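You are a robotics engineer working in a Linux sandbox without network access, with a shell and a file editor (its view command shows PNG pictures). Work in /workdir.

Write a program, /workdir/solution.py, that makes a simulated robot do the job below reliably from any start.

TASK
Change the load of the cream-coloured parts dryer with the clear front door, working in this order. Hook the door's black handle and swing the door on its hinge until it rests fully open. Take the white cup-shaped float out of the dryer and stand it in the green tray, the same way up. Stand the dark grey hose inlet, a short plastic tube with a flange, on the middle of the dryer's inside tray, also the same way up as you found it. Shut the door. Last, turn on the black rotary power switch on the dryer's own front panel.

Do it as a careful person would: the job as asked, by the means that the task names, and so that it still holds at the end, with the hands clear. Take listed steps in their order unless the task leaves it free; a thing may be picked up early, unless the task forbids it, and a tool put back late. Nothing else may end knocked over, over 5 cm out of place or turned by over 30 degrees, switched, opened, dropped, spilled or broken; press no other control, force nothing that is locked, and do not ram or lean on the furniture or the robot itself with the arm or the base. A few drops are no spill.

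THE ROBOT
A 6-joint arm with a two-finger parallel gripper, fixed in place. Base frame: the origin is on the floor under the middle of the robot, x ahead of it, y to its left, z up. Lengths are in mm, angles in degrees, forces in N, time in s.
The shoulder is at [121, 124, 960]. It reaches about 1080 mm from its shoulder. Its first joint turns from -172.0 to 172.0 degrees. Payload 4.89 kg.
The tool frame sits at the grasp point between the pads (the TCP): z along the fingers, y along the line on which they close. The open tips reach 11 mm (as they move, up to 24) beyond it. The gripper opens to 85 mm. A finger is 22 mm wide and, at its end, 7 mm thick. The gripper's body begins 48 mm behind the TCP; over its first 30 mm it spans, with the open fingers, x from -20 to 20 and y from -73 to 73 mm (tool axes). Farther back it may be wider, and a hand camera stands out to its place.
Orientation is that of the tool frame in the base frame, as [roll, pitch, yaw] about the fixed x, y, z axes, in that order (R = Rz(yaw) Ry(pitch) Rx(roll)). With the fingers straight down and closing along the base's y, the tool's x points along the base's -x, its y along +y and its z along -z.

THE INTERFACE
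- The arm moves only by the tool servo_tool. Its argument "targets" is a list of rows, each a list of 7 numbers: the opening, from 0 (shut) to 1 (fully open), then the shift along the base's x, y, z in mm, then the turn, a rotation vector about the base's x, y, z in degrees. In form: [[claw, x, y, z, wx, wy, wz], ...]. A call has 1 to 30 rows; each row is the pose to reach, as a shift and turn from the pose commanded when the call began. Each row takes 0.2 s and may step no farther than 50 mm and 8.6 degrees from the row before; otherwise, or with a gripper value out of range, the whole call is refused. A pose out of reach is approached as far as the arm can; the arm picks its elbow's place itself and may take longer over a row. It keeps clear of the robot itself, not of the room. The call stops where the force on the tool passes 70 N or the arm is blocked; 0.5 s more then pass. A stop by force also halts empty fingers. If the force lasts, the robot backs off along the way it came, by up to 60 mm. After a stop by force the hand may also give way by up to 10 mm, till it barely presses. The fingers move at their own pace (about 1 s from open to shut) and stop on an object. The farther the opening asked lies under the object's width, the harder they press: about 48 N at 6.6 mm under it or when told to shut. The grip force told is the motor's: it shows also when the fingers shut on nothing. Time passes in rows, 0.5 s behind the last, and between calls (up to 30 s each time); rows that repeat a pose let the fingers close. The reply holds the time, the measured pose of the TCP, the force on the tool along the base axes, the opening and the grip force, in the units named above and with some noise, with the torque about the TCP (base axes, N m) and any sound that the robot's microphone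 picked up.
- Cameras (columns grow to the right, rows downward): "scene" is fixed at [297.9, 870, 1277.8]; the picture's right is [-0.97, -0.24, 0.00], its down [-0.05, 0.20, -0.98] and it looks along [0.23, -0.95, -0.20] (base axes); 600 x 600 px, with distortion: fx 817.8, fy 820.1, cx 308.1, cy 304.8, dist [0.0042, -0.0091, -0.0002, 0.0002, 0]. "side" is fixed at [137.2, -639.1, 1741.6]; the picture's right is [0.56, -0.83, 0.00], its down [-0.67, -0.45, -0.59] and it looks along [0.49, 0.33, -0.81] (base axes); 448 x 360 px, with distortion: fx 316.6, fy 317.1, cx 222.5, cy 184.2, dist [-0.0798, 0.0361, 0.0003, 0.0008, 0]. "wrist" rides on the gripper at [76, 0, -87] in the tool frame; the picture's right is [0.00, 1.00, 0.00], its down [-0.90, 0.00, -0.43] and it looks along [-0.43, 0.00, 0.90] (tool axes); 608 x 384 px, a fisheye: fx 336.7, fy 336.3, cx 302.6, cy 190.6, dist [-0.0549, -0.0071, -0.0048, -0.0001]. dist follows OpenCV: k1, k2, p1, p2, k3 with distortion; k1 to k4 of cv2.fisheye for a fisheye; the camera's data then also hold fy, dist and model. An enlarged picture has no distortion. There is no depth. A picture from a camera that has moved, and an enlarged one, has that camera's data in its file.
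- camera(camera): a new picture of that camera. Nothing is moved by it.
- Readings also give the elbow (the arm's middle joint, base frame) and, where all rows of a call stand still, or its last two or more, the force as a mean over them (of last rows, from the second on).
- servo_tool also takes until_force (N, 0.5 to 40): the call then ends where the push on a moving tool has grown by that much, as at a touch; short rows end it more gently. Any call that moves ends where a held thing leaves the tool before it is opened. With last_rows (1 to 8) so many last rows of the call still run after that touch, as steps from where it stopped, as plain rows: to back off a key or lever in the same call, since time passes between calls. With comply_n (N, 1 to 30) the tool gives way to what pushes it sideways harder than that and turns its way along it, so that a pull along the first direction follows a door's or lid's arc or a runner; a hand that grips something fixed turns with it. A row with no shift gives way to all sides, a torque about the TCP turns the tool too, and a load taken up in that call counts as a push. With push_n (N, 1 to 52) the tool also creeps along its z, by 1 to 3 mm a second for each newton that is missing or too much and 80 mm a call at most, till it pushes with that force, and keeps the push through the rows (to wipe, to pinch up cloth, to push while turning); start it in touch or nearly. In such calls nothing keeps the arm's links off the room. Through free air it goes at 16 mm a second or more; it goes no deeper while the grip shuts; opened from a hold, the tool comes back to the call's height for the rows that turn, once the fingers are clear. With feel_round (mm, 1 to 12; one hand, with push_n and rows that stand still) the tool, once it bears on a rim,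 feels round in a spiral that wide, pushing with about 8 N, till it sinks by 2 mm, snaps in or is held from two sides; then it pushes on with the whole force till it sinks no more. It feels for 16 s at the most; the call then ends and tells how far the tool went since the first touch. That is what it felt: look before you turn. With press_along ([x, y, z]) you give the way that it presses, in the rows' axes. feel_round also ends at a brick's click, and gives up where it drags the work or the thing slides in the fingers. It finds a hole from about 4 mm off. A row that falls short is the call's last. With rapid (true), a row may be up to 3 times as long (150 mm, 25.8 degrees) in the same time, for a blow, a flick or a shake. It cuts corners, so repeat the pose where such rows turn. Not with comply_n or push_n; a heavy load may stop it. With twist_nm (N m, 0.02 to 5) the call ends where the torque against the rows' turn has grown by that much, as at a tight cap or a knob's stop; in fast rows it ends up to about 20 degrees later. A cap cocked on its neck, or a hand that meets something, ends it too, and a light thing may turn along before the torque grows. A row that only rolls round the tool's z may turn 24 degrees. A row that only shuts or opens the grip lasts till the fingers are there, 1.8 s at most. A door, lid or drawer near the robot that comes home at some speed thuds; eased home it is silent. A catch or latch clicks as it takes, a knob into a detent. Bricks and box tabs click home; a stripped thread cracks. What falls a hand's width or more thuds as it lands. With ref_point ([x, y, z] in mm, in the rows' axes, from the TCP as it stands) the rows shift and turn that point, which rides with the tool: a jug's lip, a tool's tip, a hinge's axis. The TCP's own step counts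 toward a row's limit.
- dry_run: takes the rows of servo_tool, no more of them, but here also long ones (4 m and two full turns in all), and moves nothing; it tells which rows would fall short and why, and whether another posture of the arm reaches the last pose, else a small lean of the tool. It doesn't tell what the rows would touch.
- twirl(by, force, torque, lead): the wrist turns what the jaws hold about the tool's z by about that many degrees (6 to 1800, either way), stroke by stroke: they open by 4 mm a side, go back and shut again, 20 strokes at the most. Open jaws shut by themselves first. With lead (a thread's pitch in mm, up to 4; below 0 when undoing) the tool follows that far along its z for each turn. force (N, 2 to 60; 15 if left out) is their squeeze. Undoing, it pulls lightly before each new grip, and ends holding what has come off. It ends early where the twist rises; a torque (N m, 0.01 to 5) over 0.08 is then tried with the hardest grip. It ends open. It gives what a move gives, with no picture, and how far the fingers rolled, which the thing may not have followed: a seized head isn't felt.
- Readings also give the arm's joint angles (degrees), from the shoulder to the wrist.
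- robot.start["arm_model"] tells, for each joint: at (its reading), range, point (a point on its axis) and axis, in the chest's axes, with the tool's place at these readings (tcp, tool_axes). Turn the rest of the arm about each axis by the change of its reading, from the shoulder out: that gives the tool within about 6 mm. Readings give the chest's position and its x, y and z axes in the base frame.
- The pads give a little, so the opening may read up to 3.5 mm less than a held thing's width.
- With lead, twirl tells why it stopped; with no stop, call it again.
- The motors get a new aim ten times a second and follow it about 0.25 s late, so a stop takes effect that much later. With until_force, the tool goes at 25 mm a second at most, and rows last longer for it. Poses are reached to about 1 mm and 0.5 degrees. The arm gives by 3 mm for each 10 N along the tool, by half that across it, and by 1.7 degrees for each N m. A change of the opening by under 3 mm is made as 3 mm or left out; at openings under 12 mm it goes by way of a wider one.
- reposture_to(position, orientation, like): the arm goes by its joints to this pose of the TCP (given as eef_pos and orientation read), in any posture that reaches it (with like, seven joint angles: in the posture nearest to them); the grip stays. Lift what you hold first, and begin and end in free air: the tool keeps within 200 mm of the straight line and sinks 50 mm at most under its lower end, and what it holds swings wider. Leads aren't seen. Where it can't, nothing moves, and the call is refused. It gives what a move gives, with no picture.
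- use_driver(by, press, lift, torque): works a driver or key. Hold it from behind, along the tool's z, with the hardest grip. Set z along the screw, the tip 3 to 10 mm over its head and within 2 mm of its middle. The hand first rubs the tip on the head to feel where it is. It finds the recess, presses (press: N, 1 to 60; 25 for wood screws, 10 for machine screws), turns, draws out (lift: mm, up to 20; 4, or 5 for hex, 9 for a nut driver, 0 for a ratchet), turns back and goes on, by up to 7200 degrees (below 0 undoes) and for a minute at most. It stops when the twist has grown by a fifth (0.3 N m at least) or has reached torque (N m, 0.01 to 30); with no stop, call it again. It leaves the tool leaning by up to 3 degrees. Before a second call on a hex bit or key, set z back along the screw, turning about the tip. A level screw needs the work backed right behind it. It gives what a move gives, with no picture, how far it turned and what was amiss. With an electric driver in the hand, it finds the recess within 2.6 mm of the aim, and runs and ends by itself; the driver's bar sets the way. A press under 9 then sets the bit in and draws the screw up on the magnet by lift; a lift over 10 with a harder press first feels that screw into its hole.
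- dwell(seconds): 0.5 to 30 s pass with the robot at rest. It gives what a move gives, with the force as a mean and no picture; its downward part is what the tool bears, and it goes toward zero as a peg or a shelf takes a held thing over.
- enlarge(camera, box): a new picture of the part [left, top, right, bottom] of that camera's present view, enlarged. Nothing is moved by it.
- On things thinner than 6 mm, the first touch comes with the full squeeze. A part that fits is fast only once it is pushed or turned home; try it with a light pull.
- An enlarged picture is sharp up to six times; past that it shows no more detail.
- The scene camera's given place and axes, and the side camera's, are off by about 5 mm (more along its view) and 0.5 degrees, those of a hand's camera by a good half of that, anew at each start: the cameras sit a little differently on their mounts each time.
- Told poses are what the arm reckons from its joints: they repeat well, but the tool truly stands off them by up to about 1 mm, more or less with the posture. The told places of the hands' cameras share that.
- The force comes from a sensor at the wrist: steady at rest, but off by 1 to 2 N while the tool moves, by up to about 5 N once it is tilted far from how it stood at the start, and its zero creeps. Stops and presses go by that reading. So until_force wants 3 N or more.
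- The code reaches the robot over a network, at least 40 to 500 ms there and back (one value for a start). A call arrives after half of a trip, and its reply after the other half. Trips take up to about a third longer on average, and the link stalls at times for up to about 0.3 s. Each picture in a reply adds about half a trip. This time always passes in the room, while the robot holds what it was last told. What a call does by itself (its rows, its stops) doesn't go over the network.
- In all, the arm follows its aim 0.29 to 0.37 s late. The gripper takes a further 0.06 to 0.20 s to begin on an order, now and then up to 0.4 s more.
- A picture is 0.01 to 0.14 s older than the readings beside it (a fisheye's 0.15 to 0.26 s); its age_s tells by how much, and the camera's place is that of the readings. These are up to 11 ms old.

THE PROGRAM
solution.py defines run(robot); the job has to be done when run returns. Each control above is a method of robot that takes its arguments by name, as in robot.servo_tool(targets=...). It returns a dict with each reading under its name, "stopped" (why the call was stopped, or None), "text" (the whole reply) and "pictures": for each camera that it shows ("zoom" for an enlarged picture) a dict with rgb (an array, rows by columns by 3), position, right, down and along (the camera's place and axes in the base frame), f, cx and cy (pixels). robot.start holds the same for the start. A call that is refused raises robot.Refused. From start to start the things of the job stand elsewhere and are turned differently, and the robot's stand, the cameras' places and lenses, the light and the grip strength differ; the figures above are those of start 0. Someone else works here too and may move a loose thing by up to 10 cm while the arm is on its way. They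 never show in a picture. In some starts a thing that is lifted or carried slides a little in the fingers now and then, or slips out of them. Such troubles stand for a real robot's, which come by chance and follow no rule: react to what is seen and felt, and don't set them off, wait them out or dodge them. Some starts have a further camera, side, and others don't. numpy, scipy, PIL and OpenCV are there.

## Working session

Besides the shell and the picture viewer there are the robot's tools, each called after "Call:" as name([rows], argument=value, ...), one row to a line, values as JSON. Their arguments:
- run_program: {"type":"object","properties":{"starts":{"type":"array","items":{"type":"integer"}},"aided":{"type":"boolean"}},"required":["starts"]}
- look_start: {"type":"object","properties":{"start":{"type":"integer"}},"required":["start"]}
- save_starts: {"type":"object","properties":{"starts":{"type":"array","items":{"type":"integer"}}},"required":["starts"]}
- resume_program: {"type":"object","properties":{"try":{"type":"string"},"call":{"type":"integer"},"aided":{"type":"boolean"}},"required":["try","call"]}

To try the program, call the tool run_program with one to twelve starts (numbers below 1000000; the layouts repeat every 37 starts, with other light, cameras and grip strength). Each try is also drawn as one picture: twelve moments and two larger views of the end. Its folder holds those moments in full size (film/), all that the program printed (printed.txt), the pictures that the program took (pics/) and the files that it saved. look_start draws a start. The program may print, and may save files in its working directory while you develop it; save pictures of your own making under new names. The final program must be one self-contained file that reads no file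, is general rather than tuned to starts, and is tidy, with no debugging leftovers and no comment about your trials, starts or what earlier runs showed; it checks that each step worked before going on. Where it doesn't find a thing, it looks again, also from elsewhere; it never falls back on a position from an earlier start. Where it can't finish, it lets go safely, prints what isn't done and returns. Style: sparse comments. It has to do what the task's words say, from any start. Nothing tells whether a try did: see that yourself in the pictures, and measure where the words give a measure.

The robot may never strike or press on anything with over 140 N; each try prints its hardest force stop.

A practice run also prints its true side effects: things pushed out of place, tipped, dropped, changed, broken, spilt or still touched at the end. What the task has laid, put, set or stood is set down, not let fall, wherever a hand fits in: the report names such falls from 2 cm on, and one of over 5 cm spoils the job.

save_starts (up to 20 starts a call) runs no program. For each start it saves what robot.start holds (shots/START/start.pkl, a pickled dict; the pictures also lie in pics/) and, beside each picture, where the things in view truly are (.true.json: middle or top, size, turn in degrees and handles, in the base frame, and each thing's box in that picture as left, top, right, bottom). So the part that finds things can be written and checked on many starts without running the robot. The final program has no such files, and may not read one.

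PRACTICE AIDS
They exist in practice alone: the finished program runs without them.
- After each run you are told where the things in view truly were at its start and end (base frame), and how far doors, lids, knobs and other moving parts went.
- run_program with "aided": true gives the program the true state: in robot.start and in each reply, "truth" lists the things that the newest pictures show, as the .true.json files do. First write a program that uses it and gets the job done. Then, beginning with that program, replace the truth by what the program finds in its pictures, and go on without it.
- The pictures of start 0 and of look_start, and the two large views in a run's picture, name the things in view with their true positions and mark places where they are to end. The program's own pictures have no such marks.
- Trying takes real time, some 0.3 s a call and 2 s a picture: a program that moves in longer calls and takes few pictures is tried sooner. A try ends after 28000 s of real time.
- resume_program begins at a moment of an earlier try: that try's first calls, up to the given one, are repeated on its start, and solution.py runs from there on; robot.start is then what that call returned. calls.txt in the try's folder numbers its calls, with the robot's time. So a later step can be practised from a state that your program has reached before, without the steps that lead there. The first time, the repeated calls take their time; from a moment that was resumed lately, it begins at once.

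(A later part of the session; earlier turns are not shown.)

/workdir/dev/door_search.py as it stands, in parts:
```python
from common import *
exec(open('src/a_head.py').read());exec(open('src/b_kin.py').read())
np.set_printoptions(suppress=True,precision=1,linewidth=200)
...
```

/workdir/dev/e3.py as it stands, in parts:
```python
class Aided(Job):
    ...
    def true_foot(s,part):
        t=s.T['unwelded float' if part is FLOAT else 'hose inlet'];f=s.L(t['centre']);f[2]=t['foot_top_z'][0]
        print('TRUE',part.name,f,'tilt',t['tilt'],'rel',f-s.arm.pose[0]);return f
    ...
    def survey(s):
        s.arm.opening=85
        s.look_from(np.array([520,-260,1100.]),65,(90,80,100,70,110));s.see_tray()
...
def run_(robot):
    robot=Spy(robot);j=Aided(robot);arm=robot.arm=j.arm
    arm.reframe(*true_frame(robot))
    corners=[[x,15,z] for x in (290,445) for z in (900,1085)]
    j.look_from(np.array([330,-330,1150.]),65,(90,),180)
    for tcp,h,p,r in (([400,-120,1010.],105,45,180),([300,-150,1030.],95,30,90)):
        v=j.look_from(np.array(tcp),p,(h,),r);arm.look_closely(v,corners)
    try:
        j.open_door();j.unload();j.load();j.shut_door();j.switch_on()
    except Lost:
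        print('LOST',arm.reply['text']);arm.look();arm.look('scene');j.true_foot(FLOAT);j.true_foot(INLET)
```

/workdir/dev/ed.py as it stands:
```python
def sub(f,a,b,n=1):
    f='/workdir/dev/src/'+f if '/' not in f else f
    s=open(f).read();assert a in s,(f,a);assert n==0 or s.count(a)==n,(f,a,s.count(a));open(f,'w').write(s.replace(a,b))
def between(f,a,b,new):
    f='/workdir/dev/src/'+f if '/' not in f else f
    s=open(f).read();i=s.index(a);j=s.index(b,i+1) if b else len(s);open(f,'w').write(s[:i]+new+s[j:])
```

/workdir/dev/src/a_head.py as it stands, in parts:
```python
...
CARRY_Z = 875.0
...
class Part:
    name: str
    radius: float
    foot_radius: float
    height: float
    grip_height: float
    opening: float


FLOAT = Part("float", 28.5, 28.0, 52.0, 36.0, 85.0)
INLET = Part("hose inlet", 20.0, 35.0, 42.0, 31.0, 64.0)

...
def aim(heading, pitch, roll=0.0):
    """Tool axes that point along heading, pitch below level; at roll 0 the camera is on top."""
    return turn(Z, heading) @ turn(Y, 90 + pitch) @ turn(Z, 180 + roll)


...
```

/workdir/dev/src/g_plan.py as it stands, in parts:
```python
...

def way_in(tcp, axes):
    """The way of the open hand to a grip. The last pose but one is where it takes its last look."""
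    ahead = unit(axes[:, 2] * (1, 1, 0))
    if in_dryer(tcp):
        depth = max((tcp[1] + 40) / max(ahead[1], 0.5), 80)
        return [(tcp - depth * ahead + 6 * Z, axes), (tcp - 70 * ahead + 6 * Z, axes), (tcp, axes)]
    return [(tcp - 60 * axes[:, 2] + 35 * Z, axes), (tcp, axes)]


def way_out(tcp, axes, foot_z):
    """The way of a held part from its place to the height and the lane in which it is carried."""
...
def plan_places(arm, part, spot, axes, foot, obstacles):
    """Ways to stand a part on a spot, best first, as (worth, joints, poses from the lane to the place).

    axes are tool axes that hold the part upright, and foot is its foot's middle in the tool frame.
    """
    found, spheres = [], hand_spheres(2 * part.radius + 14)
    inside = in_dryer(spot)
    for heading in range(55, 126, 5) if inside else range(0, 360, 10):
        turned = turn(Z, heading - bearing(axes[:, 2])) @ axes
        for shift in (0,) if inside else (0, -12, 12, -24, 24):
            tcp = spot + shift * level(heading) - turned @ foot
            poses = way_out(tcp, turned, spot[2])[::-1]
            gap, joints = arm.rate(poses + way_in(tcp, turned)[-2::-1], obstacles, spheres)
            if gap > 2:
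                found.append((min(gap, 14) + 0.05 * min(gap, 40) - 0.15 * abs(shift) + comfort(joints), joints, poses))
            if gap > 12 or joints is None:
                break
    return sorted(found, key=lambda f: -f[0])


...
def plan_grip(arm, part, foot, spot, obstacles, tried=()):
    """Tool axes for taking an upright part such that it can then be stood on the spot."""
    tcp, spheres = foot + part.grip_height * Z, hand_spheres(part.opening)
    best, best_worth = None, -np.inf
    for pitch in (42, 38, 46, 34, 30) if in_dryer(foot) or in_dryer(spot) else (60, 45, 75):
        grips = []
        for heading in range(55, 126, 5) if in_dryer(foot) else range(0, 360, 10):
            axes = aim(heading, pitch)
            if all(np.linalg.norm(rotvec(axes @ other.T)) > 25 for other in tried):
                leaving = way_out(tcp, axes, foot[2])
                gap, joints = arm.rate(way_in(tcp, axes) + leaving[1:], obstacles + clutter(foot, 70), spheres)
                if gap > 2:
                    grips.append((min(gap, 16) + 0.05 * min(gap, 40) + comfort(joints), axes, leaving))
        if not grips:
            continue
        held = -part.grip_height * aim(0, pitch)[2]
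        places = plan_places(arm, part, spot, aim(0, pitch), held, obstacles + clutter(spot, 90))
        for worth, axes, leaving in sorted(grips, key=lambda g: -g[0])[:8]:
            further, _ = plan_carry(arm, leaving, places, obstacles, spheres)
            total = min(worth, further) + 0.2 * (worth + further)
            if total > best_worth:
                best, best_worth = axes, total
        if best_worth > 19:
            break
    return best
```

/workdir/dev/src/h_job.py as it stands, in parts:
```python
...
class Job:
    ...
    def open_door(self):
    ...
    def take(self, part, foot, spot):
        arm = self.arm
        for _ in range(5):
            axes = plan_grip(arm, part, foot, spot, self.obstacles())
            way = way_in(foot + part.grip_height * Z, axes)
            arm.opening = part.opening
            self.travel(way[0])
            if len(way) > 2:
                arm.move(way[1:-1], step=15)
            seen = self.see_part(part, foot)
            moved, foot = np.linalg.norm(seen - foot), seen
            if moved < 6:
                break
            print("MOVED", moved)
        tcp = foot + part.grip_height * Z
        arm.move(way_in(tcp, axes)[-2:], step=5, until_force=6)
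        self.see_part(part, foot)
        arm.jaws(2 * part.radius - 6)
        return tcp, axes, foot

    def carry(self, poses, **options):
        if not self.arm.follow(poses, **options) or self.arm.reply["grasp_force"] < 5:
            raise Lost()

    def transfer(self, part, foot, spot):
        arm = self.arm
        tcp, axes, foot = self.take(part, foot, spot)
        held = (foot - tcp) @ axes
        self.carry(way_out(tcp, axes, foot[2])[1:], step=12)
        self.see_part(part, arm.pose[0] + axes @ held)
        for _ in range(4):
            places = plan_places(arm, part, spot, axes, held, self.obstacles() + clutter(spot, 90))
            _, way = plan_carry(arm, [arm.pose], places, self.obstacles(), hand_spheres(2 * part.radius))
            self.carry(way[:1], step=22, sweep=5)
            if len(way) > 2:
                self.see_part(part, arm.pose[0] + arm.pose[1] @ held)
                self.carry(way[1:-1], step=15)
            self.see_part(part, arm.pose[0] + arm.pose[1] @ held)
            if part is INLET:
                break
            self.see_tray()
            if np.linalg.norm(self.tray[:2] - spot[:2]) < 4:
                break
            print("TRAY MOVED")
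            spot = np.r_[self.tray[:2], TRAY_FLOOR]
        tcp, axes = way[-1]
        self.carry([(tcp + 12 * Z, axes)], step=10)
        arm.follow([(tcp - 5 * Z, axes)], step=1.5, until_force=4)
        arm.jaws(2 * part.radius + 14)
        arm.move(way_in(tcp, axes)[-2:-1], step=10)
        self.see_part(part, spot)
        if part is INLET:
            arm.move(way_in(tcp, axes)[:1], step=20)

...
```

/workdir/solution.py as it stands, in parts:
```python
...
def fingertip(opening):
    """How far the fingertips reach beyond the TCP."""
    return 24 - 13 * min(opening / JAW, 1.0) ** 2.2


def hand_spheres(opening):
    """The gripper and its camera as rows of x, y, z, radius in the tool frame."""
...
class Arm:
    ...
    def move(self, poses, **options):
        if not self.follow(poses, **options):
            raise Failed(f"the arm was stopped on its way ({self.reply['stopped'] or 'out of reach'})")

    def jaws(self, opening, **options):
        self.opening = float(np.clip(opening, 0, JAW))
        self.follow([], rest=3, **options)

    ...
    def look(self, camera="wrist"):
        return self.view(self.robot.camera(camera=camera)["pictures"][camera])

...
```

Call:
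resume_program(try="006_start3", call=48, aided=true)

```text
start 3: the program ran to its end; ended at 189 s after 35 calls; force stops 0; side effects: none; picture: runs/007_start3/film.png
truly, at the start (base frame, mm): parts dryer door middle [718.0, -300.0, 968.0], turned to 0.0 degrees (shut 0.0, open 110.0); unwelded float middle [774.0, -375.0, 888.0], turned -118.0 degrees; washing bench good tray top [450.0, -252.0, 808.0], turned 24.0 degrees; hose inlet middle [376.0, -460.0, 821.0], turned -106.0 degrees; parts dryer tray top [792.0, -368.0, 862.0], turned -135.0 degrees; parts dryer power switch middle [587.0, -425.0, 936.0], turned to 0.0 degrees (shut 0.0, open 90.0); parts dryer start button middle [537.0, -482.0, 936.0], slid to -0.0 (shut 0.0, open 4.0); washing bench good tray middle [450.0, -252.0, 825.0], turned 24.0 degrees; dirty mould backing plate middle [247.0, -502.0, 813.0], turned -135.0 degrees
truly, at the end (base frame, mm): parts dryer door middle [750.0, -65.0, 968.0], turned to 110.0 degrees (shut 0.0, open 110.0); unwelded float middle [449.0, -250.0, 834.0], turned -147.0 degrees; washing bench good tray top [450.0, -252.0, 808.0], turned 24.0 degrees; hose inlet middle [376.0, -461.0, 821.0], turned -105.0 degrees; parts dryer tray top [792.0, -368.0, 862.0], turned -135.0 degrees; parts dryer power switch middle [587.0, -425.0, 936.0], turned to 0.0 degrees (shut 0.0, open 90.0); dirty mould backing plate middle [247.0, -502.0, 813.0], turned -135.0 degrees; parts dryer start button middle [537.0, -482.0, 936.0], slid to -0.0 (shut 0.0, open 4.0); washing bench good tray middle [450.0, -252.0, 825.0], turned 24.0 degrees; sponge middle [304.0, -728.0, 816.0]; clean mould backing plate middle [106.0, -643.0, 813.0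], turned -135.0 degrees; wet washed fan shell middle [579.0, -114.0, 809.0], turned -133.0 degrees; washing bench right drawer middle [132.0, -726.0, 672.0], slid to 0.0 (shut 0.0, open 360.0)
truly, parts that move: parts dryer door turns from 0 (shut) to 110 (open) degrees: 0 at the start, 0 to 110 on the way, 110 at the end; parts dryer power switch turns from 0 (shut) to 90 (open) degrees: 0 at the start, 0 to 0 on the way, 0 at the end; parts dryer start button slides from 0 (shut) to 4 (open) mm: -0 at the start, -0 to -0 on the way, -0 at the end; parts dryer fan turns from 0 (shut) to 360 (open) degrees: 0 at the start, 0 to 0 on the way, 0 at the end; ultrasonic bath start button slides from 0 (shut) to 4 (open) mm: -0 at the start, -0 to -0 on the way, -0 at the end; ultrasonic bath power switch turns from 0 (shut) to 90 (open) degrees: -0 at the start, -0 to -0 on the way, -0 at the end; washing bench left drawer slides from 0 (shut) to 360 (open) mm: 0 at the start, 0 to 0 on the way, 0 at the end; washing bench right drawer slides from 0 (shut) to 360 (open) mm: 0 at the start, 0 to 0 on the way, 0 at the end
```

```bash
cd /workdir; grep -E "^(H|TRUE|\[)" runs/007_start3/printed.txt | cut -c1-400
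```

```text
['stopped', 'text', 'clock', 'eef_pos', 'orientation', 'ft_force', 'moment', 'gripper_width', 'grasp_force', 'joint angles', 'elbow', "joints allow a turn about the tool's z of", 'chest position', 'chest axes', 'truth', 'pictures', 'arm_model']
TRUE [ 499.2 -123.   800. ] 0 29.0
H 22 60.5 22.799999999999955 [-1.9 -0.1 -0.8]
H 26 60.0 25.600000000000023 [-2.1 -1.1 -1.2]
H 31 57.3 30.899999999999977 [-1.8 -0.7 -1.7]
H 36 54.5 36.5 [-2.  -0.9 -1.5]
H 41 52.4 40.299999999999955 [-1.9 -1.2 -1.6]
H 46 49.2 46.5 [-2.1 -0.7 -1.5]
H 51 46.7 50.700000000000045 [-1.8 -0.7 -1.5]
H 56 43.9 55.89999999999998 [-2.2 -0.9 -1.1]
TRUE [ 499.9 -122.3  800. ] 0 30.0
```

```bash
cd /workdir/dev; cat > t.py <<'E'
from ed import *
sub('a_head.py','''    grip_height: float
    opening: float
''','''    grip_height: float
    grip_width: float
    opening: float
''')
sub('a_head.py','FLOAT = Part("float", 28.5, 28.0, 52.0, 36.0, 85.0)','FLOAT = Part("float", 28.5, 28.0, 52.0, 14.0, 57.0, 85.0)')
sub('a_head.py','INLET = Part("hose inlet", 20.0, 35.0, 42.0, 31.0, 64.0)','INLET = Part("hose inlet", 21.3, 35.0, 42.0, 11.0, 57.0, 85.0)')
sub('g_plan.py','''def way_in(tcp, axes):''','''def grip_point(part, foot, axes):
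    """The TCP at which the pads' lowest corners lie beside an upright part's axis."""
    return foot + part.grip_height * Z - axes @ (-11, 0, fingertip(part.grip_width))


def way_in(tcp, axes):''')
sub('g_plan.py','hand_spheres(2 * part.radius + 14)','hand_spheres(2 * part.foot_radius + 14)')
sub('g_plan.py','tcp, spheres = foot + part.grip_height * Z, hand_spheres(part.opening)','spheres = hand_spheres(part.opening)')
sub('g_plan.py','''            axes = aim(heading, pitch)
            if all''','''            axes = aim(heading, pitch)
            tcp = grip_point(part, foot, axes)
            if all''')
sub('g_plan.py','held = -part.grip_height * aim(0, pitch)[2]','held = -grip_point(part, 0 * Z, aim(0, pitch)) @ aim(0, pitch)')
sub('h_job.py','way_in(foot + part.grip_height * Z, axes)','way_in(grip_point(part, foot, axes), axes)')
sub('h_job.py','tcp = foot + part.grip_height * Z','tcp = grip_point(part, foot, axes)')
sub('h_job.py','arm.jaws(2 * part.radius - 6)','arm.jaws(part.grip_width - 6)')
sub('h_job.py','arm.jaws(2 * part.radius + 14)','arm.jaws(2 * part.foot_radius + 14)')
sub('h_job.py','hand_spheres(2 * part.radius))','hand_spheres(part.grip_width))')
sub('h_job.py','self.arm.reply["grasp_force"] < 5','self.arm.reply["grasp_force"] < 1.5')
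between('/workdir/dev/e3.py','    corners=[[x,15',None,'''    corners=[[x,15,z] for x in (290,445) for z in (900,1085)]
    j.open_door()
    for f in (j.unload,j.load):
        try: f()
        except Lost:
            print('LOST',f.__name__);arm.look();robot.dwell(seconds=1.5);arm.look('scene');j.true_foot(FLOAT if f==j.unload else INLET)
            p,r=arm.pose
            arm.move(way_out(p,r,CARRY_Z-20)[1:]);j.survey();j.true_foot(FLOAT if f==j.unload else INLET)
''')
E
python t.py; cat src/*.py dbg.py e3.py > ../solution.py
```

```text
(no output)
```

Call:
run_program(starts=[3,4,5,6,7,8,9,10,11,12,13,32], aided=true)

```text
start 3: the program ran to its end; ended at 138 s after 53 calls; force stops 0; side effects: none; picture: runs/008_start3/film.png
truly, at the start (base frame, mm): parts dryer door middle [718.0, -300.0, 968.0], turned to 0.0 degrees (shut 0.0, open 110.0); unwelded float middle [774.0, -375.0, 888.0], turned -118.0 degrees; washing bench good tray top [450.0, -252.0, 808.0], turned 24.0 degrees; hose inlet middle [376.0, -460.0, 821.0], turned -106.0 degrees; parts dryer tray top [792.0, -368.0, 862.0], turned -135.0 degrees; parts dryer power switch middle [587.0, -425.0, 936.0], turned to 0.0 degrees (shut 0.0, open 90.0); parts dryer start button middle [537.0, -482.0, 936.0], slid to -0.0 (shut 0.0, open 4.0); washing bench good tray middle [450.0, -252.0, 825.0], turned 24.0 degrees; dirty mould backing plate middle [247.0, -502.0, 813.0], turned -135.0 degrees
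truly, at the end (base frame, mm): parts dryer door middle [750.0, -65.0, 968.0], turned to 110.0 degrees (shut 0.0, open 110.0); unwelded float middle [450.0, -252.0, 834.0], turned -147.0 degrees; washing bench good tray top [450.0, -252.0, 808.0], turned 24.0 degrees; hose inlet middle [376.0, -460.0, 821.0], turned -106.0 degrees; parts dryer tray top [792.0, -368.0, 862.0], turned -135.0 degrees; parts dryer power switch middle [587.0, -425.0, 936.0], turned to 0.0 degrees (shut 0.0, open 90.0); dirty mould backing plate middle [247.0, -502.0, 813.0], turned -135.0 degrees; parts dryer start button middle [537.0, -482.0, 936.0], slid to -0.0 (shut 0.0, open 4.0); washing bench good tray middle [450.0, -252.0, 825.0], turned 24.0 degrees; clean mould backing plate middle [106.0, -643.0, 813.0], turned -135.0 degrees
truly, parts that move: parts dryer door turns from 0 (shut) to 110 (open) degrees: 0 at the start, 0 to 110 on the way, 110 at the end; parts dryer power switch turns from 0 (shut) to 90 (open) degrees: 0 at the start, 0 to 0 on the way, 0 at the end; parts dryer start button slides from 0 (shut) to 4 (open) mm: -0 at the start, -0 to -0 on the way, -0 at the end; parts dryer fan turns from 0 (shut) to 360 (open) degrees: 0 at the start, 0 to 0 on the way, 0 at the end; ultrasonic bath start button slides from 0 (shut) to 4 (open) mm: -0 at the start, -0 to -0 on the way, -0 at the end; ultrasonic bath power switch turns from 0 (shut) to 90 (open) degrees: -0 at the start, -0 to -0 on the way, -0 at the end; washing bench left drawer slides from 0 (shut) to 360 (open) mm: 0 at the start, 0 to 0 on the way, 0 at the end; washing bench right drawer slides from 0 (shut) to 360 (open) mm: 0 at the start, 0 to 0 on the way, 0 at the end

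start 4: the program ran to its end; ended at 128 s after 53 calls; force stops 0; side effects: none; picture: runs/008_start4/film.png
truly, at the start (base frame, mm): parts dryer door middle [770.0, 295.0, 968.0], turned to 0.0 degrees (shut 0.0, open 110.0); unwelded float middle [873.0, 278.0, 888.0], turned 179.0 degrees; washing bench good tray top [593.0, -122.0, 808.0], turned -92.0 degrees; hose inlet middle [643.0, -322.0, 821.0], turned 27.0 degrees; parts dryer tray top [870.0, 300.0, 862.0], turned -90.0 degrees; parts dryer power switch middle [766.0, 114.0, 936.0], turned to 0.0 degrees (shut 0.0, open 90.0); washing bench good tray middle [593.0, -122.0, 825.0], turned -92.0 degrees; dirty mould backing plate middle [580.0, -454.0, 813.0], turned -90.0 degrees; sponge middle [780.0, -300.0, 816.0]
truly, at the end (base frame, mm): parts dryer door middle [626.0, 484.0, 968.0], turned to 110.0 degrees (shut 0.0, open 110.0); unwelded float middle [612.0, -138.0, 834.0], turned 139.0 degrees; washing bench good tray top [593.0, -122.0, 808.0], turned -92.0 degrees; hose inlet middle [870.0, 300.0, 883.0], turned 47.0 degrees; parts dryer tray top [870.0, 300.0, 862.0], turned -90.0 degrees; parts dryer power switch middle [766.0, 114.0, 936.0], turned to 0.0 degrees (shut 0.0, open 90.0); parts dryer start button middle [771.0, 39.0, 936.0], slid to -0.0 (shut 0.0, open 4.0); wet washed fan shell middle [540.0, 159.0, 809.0], turned -88.0 degrees; wet washed fan shell middle [540.0, 54.0, 809.0], turned -88.0 degrees; ultrasonic bath start button middle [771.0, 559.0, 864.0], slid to -0.0 (shut 0.0, open 4.0); parts dryer fan middle [1035.0, 300.0, 970.0], turned to 0.0 degrees (shut 0.0, open 360.0); ultrasonic bath power switch middle [766.0, 634.0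, 864.0], turned to -0.0 degrees (shut 0.0, open 90.0); washing bench good tray middle [593.0, -122.0, 825.0], turned -92.0 degrees; washing bench left drawer middle [657.0, 620.0, 672.0], slid to 0.0 (shut 0.0, open 360.0)
truly, parts that move: parts dryer door turns from 0 (shut) to 110 (open) degrees: 0 at the start, 0 to 110 on the way, 110 at the end; parts dryer power switch turns from 0 (shut) to 90 (open) degrees: 0 at the start, 0 to 0 on the way, 0 at the end; parts dryer start button slides from 0 (shut) to 4 (open) mm: -0 at the start, -0 to -0 on the way, -0 at the end; parts dryer fan turns from 0 (shut) to 360 (open) degrees: 0 at the start, 0 to 0 on the way, 0 at the end; ultrasonic bath start button slides from 0 (shut) to 4 (open) mm: -0 at the start, -0 to -0 on the way, -0 at the end; ultrasonic bath power switch turns from 0 (shut) to 90 (open) degrees: -0 at the start, -0 to -0 on the way, -0 at the end; washing bench left drawer slides from 0 (shut) to 360 (open) mm: 0 at the start, 0 to 0 on the way, 0 at the end; washing bench right drawer slides from 0 (shut) to 360 (open) mm: 0 at the start, 0 to 0 on the way, 0 at the end

start 5: the program ran to its end; ended at 139 s after 56 calls; force stops 0; side effects: none; picture: runs/008_start5/film.png
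truly, at the start (base frame, mm): parts dryer door middle [753.0, -265.0, 968.0], turned to 0.0 degrees (shut 0.0, open 110.0); unwelded float middle [849.0, -313.0, 888.0], turned 40.0 degrees; washing bench good tray top [396.0, -310.0, 808.0], turned 131.0 degrees; hose inlet middle [334.0, -465.0, 821.0], turned 1.0 degrees; parts dryer tray top [827.0, -332.0, 862.0], turned -135.0 degrees; parts dryer power switch middle [622.0, -390.0, 936.0], turned to 0.0 degrees (shut 0.0, open 90.0); wet washed fan shell middle [626.0, -67.0, 809.0], turned -133.0 degrees; wet washed fan shell middle [552.0, -141.0, 809.0], turned -133.0 degrees; washing bench good tray middle [396.0, -310.0, 825.0], turned 131.0 degrees; parts dryer start button middle [572.0, -447.0, 936.0], slid to -0.0 (shut 0.0, open 4.0); ultrasonic bath start button middle [940.0, -79.0, 864.0], slid to -0.0 (shut 0.0, open 4.0)
truly, at the end (base frame, mm): parts dryer door middle [785.0, -30.0, 968.0], turned to 110.0 degrees (shut 0.0, open 110.0); unwelded float middle [396.0, -311.0, 834.0], turned -49.0 degrees; washing bench good tray top [396.0, -310.0, 808.0], turned 131.0 degrees; hose inlet middle [827.0, -332.0, 883.0], turned -9.0 degrees; parts dryer tray top [827.0, -332.0, 862.0], turned -135.0 degrees; parts dryer power switch middle [622.0, -390.0, 936.0], turned to 0.0 degrees (shut 0.0, open 90.0); wet washed fan shell middle [552.0, -141.0, 809.0], turned -133.0 degrees; parts dryer start button middle [572.0, -447.0, 936.0], slid to -0.0 (shut 0.0, open 4.0); wet washed fan shell middle [626.0, -67.0, 809.0], turned -133.0 degrees; washing bench good tray middle [396.0, -310.0, 825.0], turned 131.0 degrees; ultrasonic bath start button middle [940.0, -79.0, 864.0], slid to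 -0.0 (shut 0.0, open 4.0); parts dryer fan middle [944.0, -449.0, 970.0], turned to 0.0 degrees (shut 0.0, open 360.0); ultrasonic bath power switch middle [990.0, -22.0, 864.0], turned to -0.0 degrees (shut 0.0, open 90.0); washing bench left drawer middle [903.0, 44.0, 672.0], slid to 0.0 (shut 0.0, open 360.0)
truly, parts that move: parts dryer door turns from 0 (shut) to 110 (open) degrees: 0 at the start, 0 to 110 on the way, 110 at the end; parts dryer power switch turns from 0 (shut) to 90 (open) degrees: 0 at the start, 0 to 0 on the way, 0 at the end; parts dryer start button slides from 0 (shut) to 4 (open) mm: -0 at the start, -0 to -0 on the way, -0 at the end; ultrasonic bath start button slides from 0 (shut) to 4 (open) mm: -0 at the start, -0 to -0 on the way, -0 at the end; parts dryer fan turns from 0 (shut) to 360 (open) degrees: 0 at the start, 0 to 0 on the way, 0 at the end; ultrasonic bath power switch turns from 0 (shut) to 90 (open) degrees: -0 at the start, -0 to -0 on the way, -0 at the end; washing bench left drawer slides from 0 (shut) to 360 (open) mm: 0 at the start, 0 to 0 on the way, 0 at the end; washing bench right drawer slides from 0 (shut) to 360 (open) mm: 0 at the start, 0 to 0 on the way, 0 at the end

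start 6: the program ran to its end; ended at 118 s after 52 calls; force stops 0; side effects: none; picture: runs/008_start6/film.png
truly, at the start (base frame, mm): parts dryer door middle [789.0, -371.0, 968.0], turned to 0.0 degrees (shut 0.0, open 110.0); unwelded float middle [833.0, -429.0, 888.0], turned -106.0 degrees; washing bench good tray top [382.0, -484.0, 808.0], turned 176.0 degrees; hose inlet middle [311.0, -692.0, 821.0], turned 170.0 degrees; parts dryer tray top [863.0, -438.0, 862.0], turned -135.0 degrees; parts dryer power switch middle [658.0, -496.0, 936.0], turned to 0.0 degrees (shut 0.0, open 90.0); wet washed fan shell middle [527.0, -261.0, 809.0], turned -133.0 degrees; washing bench good tray middle [382.0, -484.0, 825.0], turned 176.0 degrees; wet washed fan shell middle [601.0, -187.0, 809.0], turned -133.0 degrees; parts dryer start button middle [608.0, -553.0, 936.0], slid to -0.0 (shut 0.0, open 4.0)
truly, at the end (base frame, mm): parts dryer door middle [820.0, -136.0, 968.0], turned to 110.0 degrees (shut 0.0, open 110.0); unwelded float middle [382.0, -484.0, 834.0], turned -141.0 degrees; washing bench good tray top [382.0, -484.0, 808.0], turned 176.0 degrees; hose inlet middle [719.0, -381.0, 821.0], turned -160.0 degrees; parts dryer tray top [863.0, -438.0, 862.0], turned -135.0 degrees; parts dryer power switch middle [658.0, -496.0, 936.0], turned to 0.0 degrees (shut 0.0, open 90.0); washing bench good tray middle [382.0, -484.0, 825.0], turned 176.0 degrees; parts dryer start button middle [608.0, -553.0, 936.0], slid to -0.0 (shut 0.0, open 4.0); dirty mould backing plate middle [196.0, -648.0, 813.0], turned -135.0 degrees; wet washed fan shell middle [527.0, -261.0, 809.0], turned -133.0 degrees
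truly, parts that move: parts dryer door turns from 0 (shut) to 110 (open) degrees: 0 at the start, 0 to 110 on the way, 110 at the end; parts dryer power switch turns from 0 (shut) to 90 (open) degrees: 0 at the start, 0 to 0 on the way, 0 at the end; parts dryer start button slides from 0 (shut) to 4 (open) mm: -0 at the start, -0 to -0 on the way, -0 at the end; parts dryer fan turns from 0 (shut) to 360 (open) degrees: 0 at the start, 0 to 0 on the way, 0 at the end; ultrasonic bath start button slides from 0 (shut) to 4 (open) mm: -0 at the start, -0 to -0 on the way, -0 at the end; ultrasonic bath power switch turns from 0 (shut) to 90 (open) degrees: -0 at the start, -0 to -0 on the way, -0 at the end; washing bench left drawer slides from 0 (shut) to 360 (open) mm: 0 at the start, 0 to 0 on the way, 0 at the end; washing bench right drawer slides from 0 (shut) to 360 (open) mm: 0 at the start, 0 to 0 on the way, 0 at the end

start 7: the program ran to its end; ended at 115 s after 48 calls; force stops 0; side effects: none; picture: runs/008_start7/film.png
truly, at the start (base frame, mm): parts dryer door middle [548.0, 470.0, 968.0], turned to 0.0 degrees (shut 0.0, open 110.0); unwelded float middle [623.0, 576.0, 888.0], turned 118.0 degrees; washing bench good tray top [760.0, 57.0, 808.0], turned -53.0 degrees; hose inlet middle [786.0, -177.0, 821.0], turned 152.0 degrees; parts dryer tray top [615.0, 544.0, 862.0], turned -45.0 degrees; parts dryer power switch middle [673.0, 339.0, 936.0], turned to 0.0 degrees (shut 0.0, open 90.0); parts dryer start button middle [730.0, 289.0, 936.0], slid to -0.0 (shut 0.0, open 4.0); wet washed fan shell middle [553.0, 140.0, 809.0], turned -43.0 degrees; wet washed fan shell middle [479.0, 214.0, 809.0], turned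 -43.0 degrees; washing bench good tray middle [760.0, 57.0, 825.0], turned -53.0 degrees
truly, at the end (base frame, mm): parts dryer door middle [313.0, 502.0, 967.0], turned to 110.0 degrees (shut 0.0, open 110.0); unwelded float middle [761.0, 58.0, 834.0], turned 108.0 degrees; washing bench good tray top [760.0, 57.0, 808.0], turned -53.0 degrees; hose inlet middle [530.0, 342.0, 821.0], turned -162.0 degrees; parts dryer tray top [615.0, 544.0, 862.0], turned -45.0 degrees; parts dryer power switch middle [673.0, 339.0, 936.0], turned to 0.0 degrees (shut 0.0, open 90.0); washing bench good tray middle [760.0, 57.0, 825.0], turned -53.0 degrees; wet washed fan shell middle [553.0, 140.0, 809.0], turned -43.0 degrees; parts dryer start button middle [730.0, 289.0, 936.0], slid to -0.0 (shut 0.0, open 4.0); wet washed fan shell middle [479.0, 214.0, 809.0], turned -43.0 degrees
truly, parts that move: parts dryer door turns from 0 (shut) to 110 (open) degrees: 0 at the start, 0 to 110 on the way, 110 at the end; parts dryer power switch turns from 0 (shut) to 90 (open) degrees: 0 at the start, 0 to 0 on the way, 0 at the end; parts dryer start button slides from 0 (shut) to 4 (open) mm: -0 at the start, -0 to -0 on the way, -0 at the end; parts dryer fan turns from 0 (shut) to 360 (open) degrees: 0 at the start, 0 to 0 on the way, 0 at the end; ultrasonic bath start button slides from 0 (shut) to 4 (open) mm: -0 at the start, -0 to -0 on the way, -0 at the end; ultrasonic bath power switch turns from 0 (shut) to 90 (open) degrees: -0 at the start, -0 to -0 on the way, -0 at the end; washing bench left drawer slides from 0 (shut) to 360 (open) mm: 0 at the start, 0 to 0 on the way, 0 at the end; washing bench right drawer slides from 0 (shut) to 360 (open) mm: 0 at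 the start, 0 to 0 on the way, 0 at the end

start 8: the program crashed; ended at 31 s after 12 calls; force stops 0; side effects: none; picture: runs/008_start8/film.png
truly, at the start (base frame, mm): parts dryer door middle [770.0, 345.0, 968.0], turned to 0.0 degrees (shut 0.0, open 110.0); unwelded float middle [886.0, 323.0, 888.0], turned -94.0 degrees; washing bench good tray top [611.0, 37.0, 808.0], turned 29.0 degrees; hose inlet middle [482.0, -232.0, 821.0], turned 88.0 degrees; parts dryer tray top [870.0, 350.0, 862.0], turned -90.0 degrees; parts dryer power switch middle [766.0, 164.0, 936.0], turned to 0.0 degrees (shut 0.0, open 90.0); wet washed fan shell middle [540.0, 284.0, 809.0], turned -88.0 degrees; wet washed fan shell middle [540.0, 388.0, 809.0], turned -88.0 degrees; washing bench good tray middle [611.0, 37.0, 825.0], turned 29.0 degrees; parts dryer start button middle [771.0, 89.0, 936.0], slid to -0.0 (shut 0.0, open 4.0)
truly, at the end (base frame, mm): parts dryer door middle [626.0, 534.0, 968.0], turned to 110.0 degrees (shut 0.0, open 110.0); unwelded float middle [886.0, 323.0, 888.0], turned -94.0 degrees; washing bench good tray top [611.0, 37.0, 808.0], turned 29.0 degrees; hose inlet middle [482.0, -232.0, 821.0], turned 88.0 degrees; parts dryer tray top [870.0, 350.0, 862.0], turned -90.0 degrees; parts dryer power switch middle [766.0, 164.0, 936.0], turned to 0.0 degrees (shut 0.0, open 90.0); oily fan shell middle [540.0, 744.0, 809.0], turned -88.0 degrees; oily fan shell middle [540.0, 849.0, 809.0], turned -88.0 degrees; ultrasonic bath power switch middle [766.0, 684.0, 864.0], turned to -0.0 degrees (shut 0.0, open 90.0); ultrasonic bath start button middle [771.0, 609.0, 864.0], slid to -0.0 (shut 0.0, open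 4.0); wet washed fan shell middle [540.0, 388.0, 809.0], turned -88.0 degrees; washing bench left drawer middle [657.0, 670.0, 672.0], slid to 0.0 (shut 0.0, open 360.0); wet washed fan shell middle [540.0, 284.0, 809.0], turned -88.0 degrees
truly, parts that move: parts dryer door turns from 0 (shut) to 110 (open) degrees: 0 at the start, 0 to 110 on the way, 110 at the end; parts dryer power switch turns from 0 (shut) to 90 (open) degrees: 0 at the start, 0 to 0 on the way, 0 at the end; parts dryer start button slides from 0 (shut) to 4 (open) mm: -0 at the start, -0 to -0 on the way, -0 at the end; parts dryer fan turns from 0 (shut) to 360 (open) degrees: 0 at the start, 0 to 0 on the way, 0 at the end; ultrasonic bath start button slides from 0 (shut) to 4 (open) mm: -0 at the start, -0 to -0 on the way, -0 at the end; ultrasonic bath power switch turns from 0 (shut) to 90 (open) degrees: -0 at the start, -0 to -0 on the way, -0 at the end; washing bench left drawer slides from 0 (shut) to 360 (open) mm: 0 at the start, 0 to 0 on the way, 0 at the end
                                                                                                                                                                                                                                                                                                                                                                                                                                                                                                                                                                                                                                                                                                                                                                                                                                                                                                                                                                                                                                                                                                                                                                                                                                                                                                                                                                            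                       
Traceback (most recent call last):
  File "solution.py", line 756, in run
    try: run_(robot)
         ~~~~^^^^^^^
  File "solution.py", line 764, in run_
    try: f()
         ~^^
  File "solution.py", line 679, in unload
    self.survey()
    ~~~~~~~~~~~^^
  File "solution.py", line 750, in survey
    s.look_from(np.array([520,-260,1100.]),65,(90,80,100,70,110));s.see_tray()
    ~~~~~~~~~~~^^^^^^^^^^^^^^^^^^^^^^^^^^^^^^^^^^^^^^^^^^^^^^^^^^
  File "solution.py", line 747, in look_from
    s.travel((tcp,aim(h,pitch,roll)));return s.arm.look()
    ~~~~~~~~^^^^^^^^^^^^^^^^^^^^^^^^^
  File "solution.py", line 587, in travel
    self.arm.travel(pose, self.obstacles() + clutter(pose[0], 70), **options)
    ~~~~~~~~~~~~~~~^^^^^^^^^^^^^^^^^^^^^^^^^^^^^^^^^^^^^^^^^^^^^^^^^^^^^^^^^^
  File "solution.py", line 351, in travel
    raise Failed("there is no clear way for the arm")
<run_path>.Failed: there is no clear way for the arm

start 9: the program crashed; ended at 102 s after 37 calls; force stops 0; side effects: none; picture: runs/008_start9/film.png
truly, at the start (base frame, mm): parts dryer door middle [612.0, -406.0, 968.0], turned to 0.0 degrees (shut 0.0, open 110.0); unwelded float middle [680.0, -496.0, 888.0], turned 60.0 degrees; washing bench good tray top [119.0, -580.0, 808.0], turned 134.0 degrees; hose inlet middle [55.0, -774.0, 821.0], turned 47.0 degrees; parts dryer tray top [686.0, -474.0, 862.0], turned -135.0 degrees; parts dryer power switch middle [481.0, -531.0, 936.0], turned to 0.0 degrees (shut 0.0, open 90.0); washing bench good tray middle [119.0, -580.0, 825.0], turned 134.0 degrees; wet washed fan shell middle [240.0, -453.0, 809.0], turned -133.0 degrees
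truly, at the end (base frame, mm): parts dryer door middle [644.0, -171.0, 968.0], turned to 110.0 degrees (shut 0.0, open 110.0); unwelded float middle [119.0, -581.0, 834.0], turned -15.0 degrees; washing bench good tray top [119.0, -580.0, 808.0], turned 134.0 degrees; hose inlet middle [55.0, -774.0, 821.0], turned 47.0 degrees; parts dryer power switch middle [481.0, -531.0, 936.0], turned to 0.0 degrees (shut 0.0, open 90.0); washing bench good tray middle [119.0, -580.0, 825.0], turned 134.0 degrees; sponge middle [198.0, -834.0, 816.0]; dirty mould backing plate middle [-91.0, -841.0, 813.0], turned -135.0 degrees; wet washed fan shell middle [240.0, -453.0, 809.0], turned -133.0 degrees; parts dryer start button middle [431.0, -588.0, 936.0], slid to -0.0 (shut 0.0, open 4.0); washing bench right drawer middle [26.0, -832.0, 672.0], slid to 0.0 (shut 0.0, open 360.0); dip dish middle [42.0, -990.0, 815.0], turned -135.0 degrees; wet washed fan shell middle [314.0, -379.0, 809.0], turned -133.0 degrees
truly, parts that move: parts dryer door turns from 0 (shut) to 110 (open) degrees: 0 at the start, 0 to 110 on the way, 110 at the end; parts dryer power switch turns from 0 (shut) to 90 (open) degrees: 0 at the start, 0 to 0 on the way, 0 at the end; parts dryer start button slides from 0 (shut) to 4 (open) mm: -0 at the start, -0 to -0 on the way, -0 at the end; ultrasonic bath start button slides from 0 (shut) to 4 (open) mm: -0 at the start, -0 to -0 on the way, -0 at the end; ultrasonic bath power switch turns from 0 (shut) to 90 (open) degrees: -0 at the start, -0 to -0 on the way, -0 at the end; washing bench left drawer slides from 0 (shut) to 360 (open) mm: 0 at the start, 0 to 0 on the way, 0 at the end; parts dryer fan turns from 0 (shut) to 360 (open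) degrees: 0 at the start, 0 to 0 on the way, 0 at the end; washing bench right drawer slides from 0 (shut) to 360 (open) mm: 0 at the start, 0 to 0 on the way, 0 at the end
                                                                                                                                                                                                                                                                                                                                                                                                                                                                                                                                                                                                                                                                                                                                                                                                                                                                                                                                                                                                                                                          
Traceback (most recent call last):
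  File "solution.py", line 756, in run
    try: run_(robot)
         ~~~~^^^^^^^
  File "solution.py", line 764, in run_
    try: f()
         ~^^
  File "solution.py", line 683, in load
    self.transfer(INLET, self.find_part(INLET), SHELF)
    ~~~~~~~~~~~~~^^^^^^^^^^^^^^^^^^^^^^^^^^^^^^^^^^^^^
  File "solution.py", line 650, in transfer
    tcp, axes, foot = self.take(part, foot, spot)
                      ~~~~~~~~~^^^^^^^^^^^^^^^^^^
  File "solution.py", line 630, in take
    self.travel(way[0])
    ~~~~~~~~~~~^^^^^^^^
  File "solution.py", line 587, in travel
    self.arm.travel(pose, self.obstacles() + clutter(pose[0], 70), **options)
    ~~~~~~~~~~~~~~~^^^^^^^^^^^^^^^^^^^^^^^^^^^^^^^^^^^^^^^^^^^^^^^^^^^^^^^^^^
  File "solution.py", line 362, in travel
    self.follow_joints(joints[1:], goal)
    ~~~~~~~~~~~~~~~~~~^^^^^^^^^^^^^^^^^^
  File "solution.py", line 346, in follow_joints
    self.move(rows[1:] + [end or path[-1]], step=45, sweep=8.4)
    ~~~~~~~~~^^^^^^^^^^^^^^^^^^^^^^^^^^^^^^^^^^^^^^^^^^^^^^^^^^
  File "solution.py", line 298, in move
    raise Failed(f"the arm was stopped on its way ({self.reply['stopped'] or 'out of reach'})")
<run_path>.Failed: the arm was stopped on its way (out of reach)

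start 10: the program crashed; ended at 95 s after 37 calls; force stops 0; side effects: none; picture: runs/008_start10/film.png
truly, at the start (base frame, mm): parts dryer door middle [683.0, -335.0, 968.0], turned to 0.0 degrees (shut 0.0, open 110.0); unwelded float middle [789.0, -412.0, 888.0], turned -70.0 degrees; washing bench good tray top [465.0, -368.0, 808.0], turned -125.0 degrees; hose inlet middle [250.0, -402.0, 821.0], turned 178.0 degrees; parts dryer tray top [757.0, -403.0, 862.0], turned -135.0 degrees; parts dryer power switch middle [551.0, -461.0, 936.0], turned to 0.0 degrees (shut 0.0, open 90.0); parts dryer start button middle [502.0, -517.0, 936.0], slid to -0.0 (shut 0.0, open 4.0); washing bench good tray middle [465.0, -368.0, 825.0], turned -125.0 degrees; dirty mould backing plate middle [198.0, -552.0, 813.0], turned -135.0 degrees
truly, at the end (base frame, mm): parts dryer door middle [714.0, -101.0, 968.0], turned to 110.0 degrees (shut 0.0, open 110.0); unwelded float middle [465.0, -369.0, 834.0], turned -76.0 degrees; washing bench good tray top [465.0, -368.0, 808.0], turned -125.0 degrees; hose inlet middle [250.0, -402.0, 821.0], turned 178.0 degrees; parts dryer tray top [757.0, -403.0, 862.0], turned -135.0 degrees; parts dryer power switch middle [551.0, -461.0, 936.0], turned to 0.0 degrees (shut 0.0, open 90.0); dirty mould backing plate middle [198.0, -552.0, 813.0], turned -135.0 degrees; washing bench good tray middle [465.0, -368.0, 825.0], turned -125.0 degrees; parts dryer start button middle [502.0, -517.0, 936.0], slid to -0.0 (shut 0.0, open 4.0); clean mould backing plate middle [57.0, -693.0, 813.0], turned -135.0 degrees; sponge middle [269.0, -764.0, 816.0]; wet washed fan shell middle [530.0, -163.0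, 809.0], turned -133.0 degrees
truly, parts that move: parts dryer door turns from 0 (shut) to 110 (open) degrees: 0 at the start, 0 to 110 on the way, 110 at the end; parts dryer power switch turns from 0 (shut) to 90 (open) degrees: 0 at the start, 0 to 0 on the way, 0 at the end; parts dryer start button slides from 0 (shut) to 4 (open) mm: -0 at the start, -0 to -0 on the way, -0 at the end; parts dryer fan turns from 0 (shut) to 360 (open) degrees: 0 at the start, 0 to 0 on the way, 0 at the end; ultrasonic bath start button slides from 0 (shut) to 4 (open) mm: -0 at the start, -0 to -0 on the way, -0 at the end; ultrasonic bath power switch turns from 0 (shut) to 90 (open) degrees: -0 at the start, -0 to -0 on the way, -0 at the end; washing bench left drawer slides from 0 (shut) to 360 (open) mm: 0 at the start, 0 to 0 on the way, 0 at the end
                                                                                                                                                                                                                                                                                                                                                                                                                                                                                                                                                                                                                                                                                                                                                                                                                                                                                                                                                                                                                                                          
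Traceback (most recent call last):
  File "solution.py", line 756, in run
    try: run_(robot)
         ~~~~^^^^^^^
  File "solution.py", line 764, in run_
    try: f()
         ~^^
  File "solution.py", line 683, in load
    self.transfer(INLET, self.find_part(INLET), SHELF)
    ~~~~~~~~~~~~~^^^^^^^^^^^^^^^^^^^^^^^^^^^^^^^^^^^^^
  File "solution.py", line 650, in transfer
    tcp, axes, foot = self.take(part, foot, spot)
                      ~~~~~~~~~^^^^^^^^^^^^^^^^^^
  File "solution.py", line 630, in take
    self.travel(way[0])
    ~~~~~~~~~~~^^^^^^^^
  File "solution.py", line 587, in travel
    self.arm.travel(pose, self.obstacles() + clutter(pose[0], 70), **options)
    ~~~~~~~~~~~~~~~^^^^^^^^^^^^^^^^^^^^^^^^^^^^^^^^^^^^^^^^^^^^^^^^^^^^^^^^^^
  File "solution.py", line 362, in travel
    self.follow_joints(joints[1:], goal)
    ~~~~~~~~~~~~~~~~~~^^^^^^^^^^^^^^^^^^
  File "solution.py", line 346, in follow_joints
    self.move(rows[1:] + [end or path[-1]], step=45, sweep=8.4)
    ~~~~~~~~~^^^^^^^^^^^^^^^^^^^^^^^^^^^^^^^^^^^^^^^^^^^^^^^^^^
  File "solution.py", line 298, in move
    raise Failed(f"the arm was stopped on its way ({self.reply['stopped'] or 'out of reach'})")
<run_path>.Failed: the arm was stopped on its way (out of reach)

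start 11: the program ran to its end; ended at 133 s after 53 calls; force stops 0; side effects: none; picture: runs/008_start11/film.png
truly, at the start (base frame, mm): parts dryer door middle [718.0, -300.0, 968.0], turned to 0.0 degrees (shut 0.0, open 110.0); unwelded float middle [813.0, -369.0, 888.0], turned -102.0 degrees; washing bench good tray top [349.0, -468.0, 808.0], turned -136.0 degrees; hose inlet middle [232.0, -569.0, 821.0], turned 50.0 degrees; parts dryer tray top [792.0, -368.0, 862.0], turned -135.0 degrees; parts dryer power switch middle [587.0, -425.0, 936.0], turned to 0.0 degrees (shut 0.0, open 90.0); wet washed fan shell middle [528.0, -165.0, 809.0], turned -133.0 degrees; wet washed fan shell middle [454.0, -239.0, 809.0], turned -133.0 degrees
truly, at the end (base frame, mm): parts dryer door middle [750.0, -65.0, 968.0], turned to 110.0 degrees (shut 0.0, open 110.0); unwelded float middle [349.0, -468.0, 834.0], turned -121.0 degrees; washing bench good tray top [349.0, -468.0, 808.0], turned -136.0 degrees; hose inlet middle [792.0, -367.0, 883.0], turned 10.0 degrees; parts dryer tray top [792.0, -368.0, 862.0], turned -135.0 degrees; parts dryer power switch middle [587.0, -425.0, 936.0], turned to 0.0 degrees (shut 0.0, open 90.0); wet washed fan shell middle [528.0, -165.0, 809.0], turned -133.0 degrees; parts dryer start button middle [537.0, -482.0, 936.0], slid to -0.0 (shut 0.0, open 4.0); wet washed fan shell middle [454.0, -239.0, 809.0], turned -133.0 degrees; ultrasonic bath start button middle [905.0, -114.0, 864.0], slid to -0.0 (shut 0.0, open 4.0); parts dryer fan middle [909.0, -484.0, 970.0], turned to 0.0 degrees (shut 0.0, open 360.0); washing bench good tray middle [349.0, -468.0, 825.0], turned -136.0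 degrees; ultrasonic bath power switch middle [955.0, -58.0, 864.0], turned to -0.0 degrees (shut 0.0, open 90.0); washing bench left drawer middle [868.0, 9.0, 672.0], slid to 0.0 (shut 0.0, open 360.0)
truly, parts that move: parts dryer door turns from 0 (shut) to 110 (open) degrees: 0 at the start, 0 to 110 on the way, 110 at the end; parts dryer power switch turns from 0 (shut) to 90 (open) degrees: 0 at the start, 0 to 0 on the way, 0 at the end; parts dryer start button slides from 0 (shut) to 4 (open) mm: -0 at the start, -0 to -0 on the way, -0 at the end; parts dryer fan turns from 0 (shut) to 360 (open) degrees: 0 at the start, 0 to 0 on the way, 0 at the end; ultrasonic bath start button slides from 0 (shut) to 4 (open) mm: -0 at the start, -0 to -0 on the way, -0 at the end; ultrasonic bath power switch turns from 0 (shut) to 90 (open) degrees: -0 at the start, -0 to -0 on the way, -0 at the end; washing bench left drawer slides from 0 (shut) to 360 (open) mm: 0 at the start, 0 to 0 on the way, 0 at the end; washing bench right drawer slides from 0 (shut) to 360 (open) mm: 0 at the start, 0 to 0 on the way, 0 at the end

start 12: the program ran to its end; ended at 171 s after 60 calls; force stops 0; side effects: none; picture: runs/008_start12/film.png
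truly, at the start (base frame, mm): parts dryer door middle [820.0, 295.0, 968.0], turned to 0.0 degrees (shut 0.0, open 110.0); unwelded float middle [907.0, 324.0, 888.0], turned 177.0 degrees; washing bench good tray top [610.0, -127.0, 808.0], turned 86.0 degrees; hose inlet middle [537.0, -451.0, 821.0], turned 87.0 degrees; parts dryer tray top [920.0, 300.0, 862.0], turned -90.0 degrees; parts dryer power switch middle [816.0, 114.0, 936.0], turned to 0.0 degrees (shut 0.0, open 90.0); dirty mould backing plate middle [630.0, -397.0, 813.0], turned -90.0 degrees; washing bench good tray middle [610.0, -127.0, 825.0], turned 86.0 degrees; sponge middle [830.0, -300.0, 816.0]; clean mould backing plate middle [630.0, -597.0, 813.0], turned -90.0 degrees
truly, at the end (base frame, mm): parts dryer door middle [676.0, 484.0, 968.0], turned to 110.0 degrees (shut 0.0, open 110.0); unwelded float middle [629.0, -143.0, 834.0], turned 136.0 degrees; washing bench good tray top [610.0, -127.0, 808.0], turned 86.0 degrees; hose inlet middle [921.0, 300.0, 883.0], turned 152.0 degrees; parts dryer tray top [920.0, 300.0, 862.0], turned -90.0 degrees; parts dryer power switch middle [816.0, 114.0, 936.0], turned to 0.0 degrees (shut 0.0, open 90.0); wet washed fan shell middle [590.0, 216.0, 809.0], turned -88.0 degrees; ultrasonic bath start button middle [821.0, 558.0, 864.0], slid to -0.0 (shut 0.0, open 4.0); parts dryer start button middle [821.0, 38.0, 936.0], slid to -0.0 (shut 0.0, open 4.0); wet washed fan shell middle [590.0, 112.0, 809.0], turned -88.0 degrees; parts dryer fan middle [1085.0, 300.0, 970.0], turned to 0.0 degrees (shut 0.0, open 360.0); ultrasonic bath power switch middle [816.0, 634.0, 864.0], turned to -0.0 degrees (shut 0.0, open 90.0); washing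 bench left drawer middle [708.0, 620.0, 672.0], slid to 0.0 (shut 0.0, open 360.0); oily fan shell middle [590.0, 694.0, 809.0], turned -88.0 degrees
truly, parts that move: parts dryer door turns from 0 (shut) to 110 (open) degrees: 0 at the start, 0 to 110 on the way, 110 at the end; parts dryer power switch turns from 0 (shut) to 90 (open) degrees: 0 at the start, 0 to 0 on the way, 0 at the end; parts dryer start button slides from 0 (shut) to 4 (open) mm: -0 at the start, -0 to -0 on the way, -0 at the end; parts dryer fan turns from 0 (shut) to 360 (open) degrees: 0 at the start, 0 to 0 on the way, 0 at the end; ultrasonic bath start button slides from 0 (shut) to 4 (open) mm: -0 at the start, -0 to -0 on the way, -0 at the end; ultrasonic bath power switch turns from 0 (shut) to 90 (open) degrees: -0 at the start, -0 to -0 on the way, -0 at the end; washing bench left drawer slides from 0 (shut) to 360 (open) mm: 0 at the start, 0 to 0 on the way, 0 at the end; washing bench right drawer slides from 0 (shut) to 360 (open) mm: 0 at the start, 0 to 0 on the way, 0 at the end

start 13: the program ran to its end; ended at 116 s after 53 calls; force stops 0; side effects: none; picture: runs/008_start13/film.png
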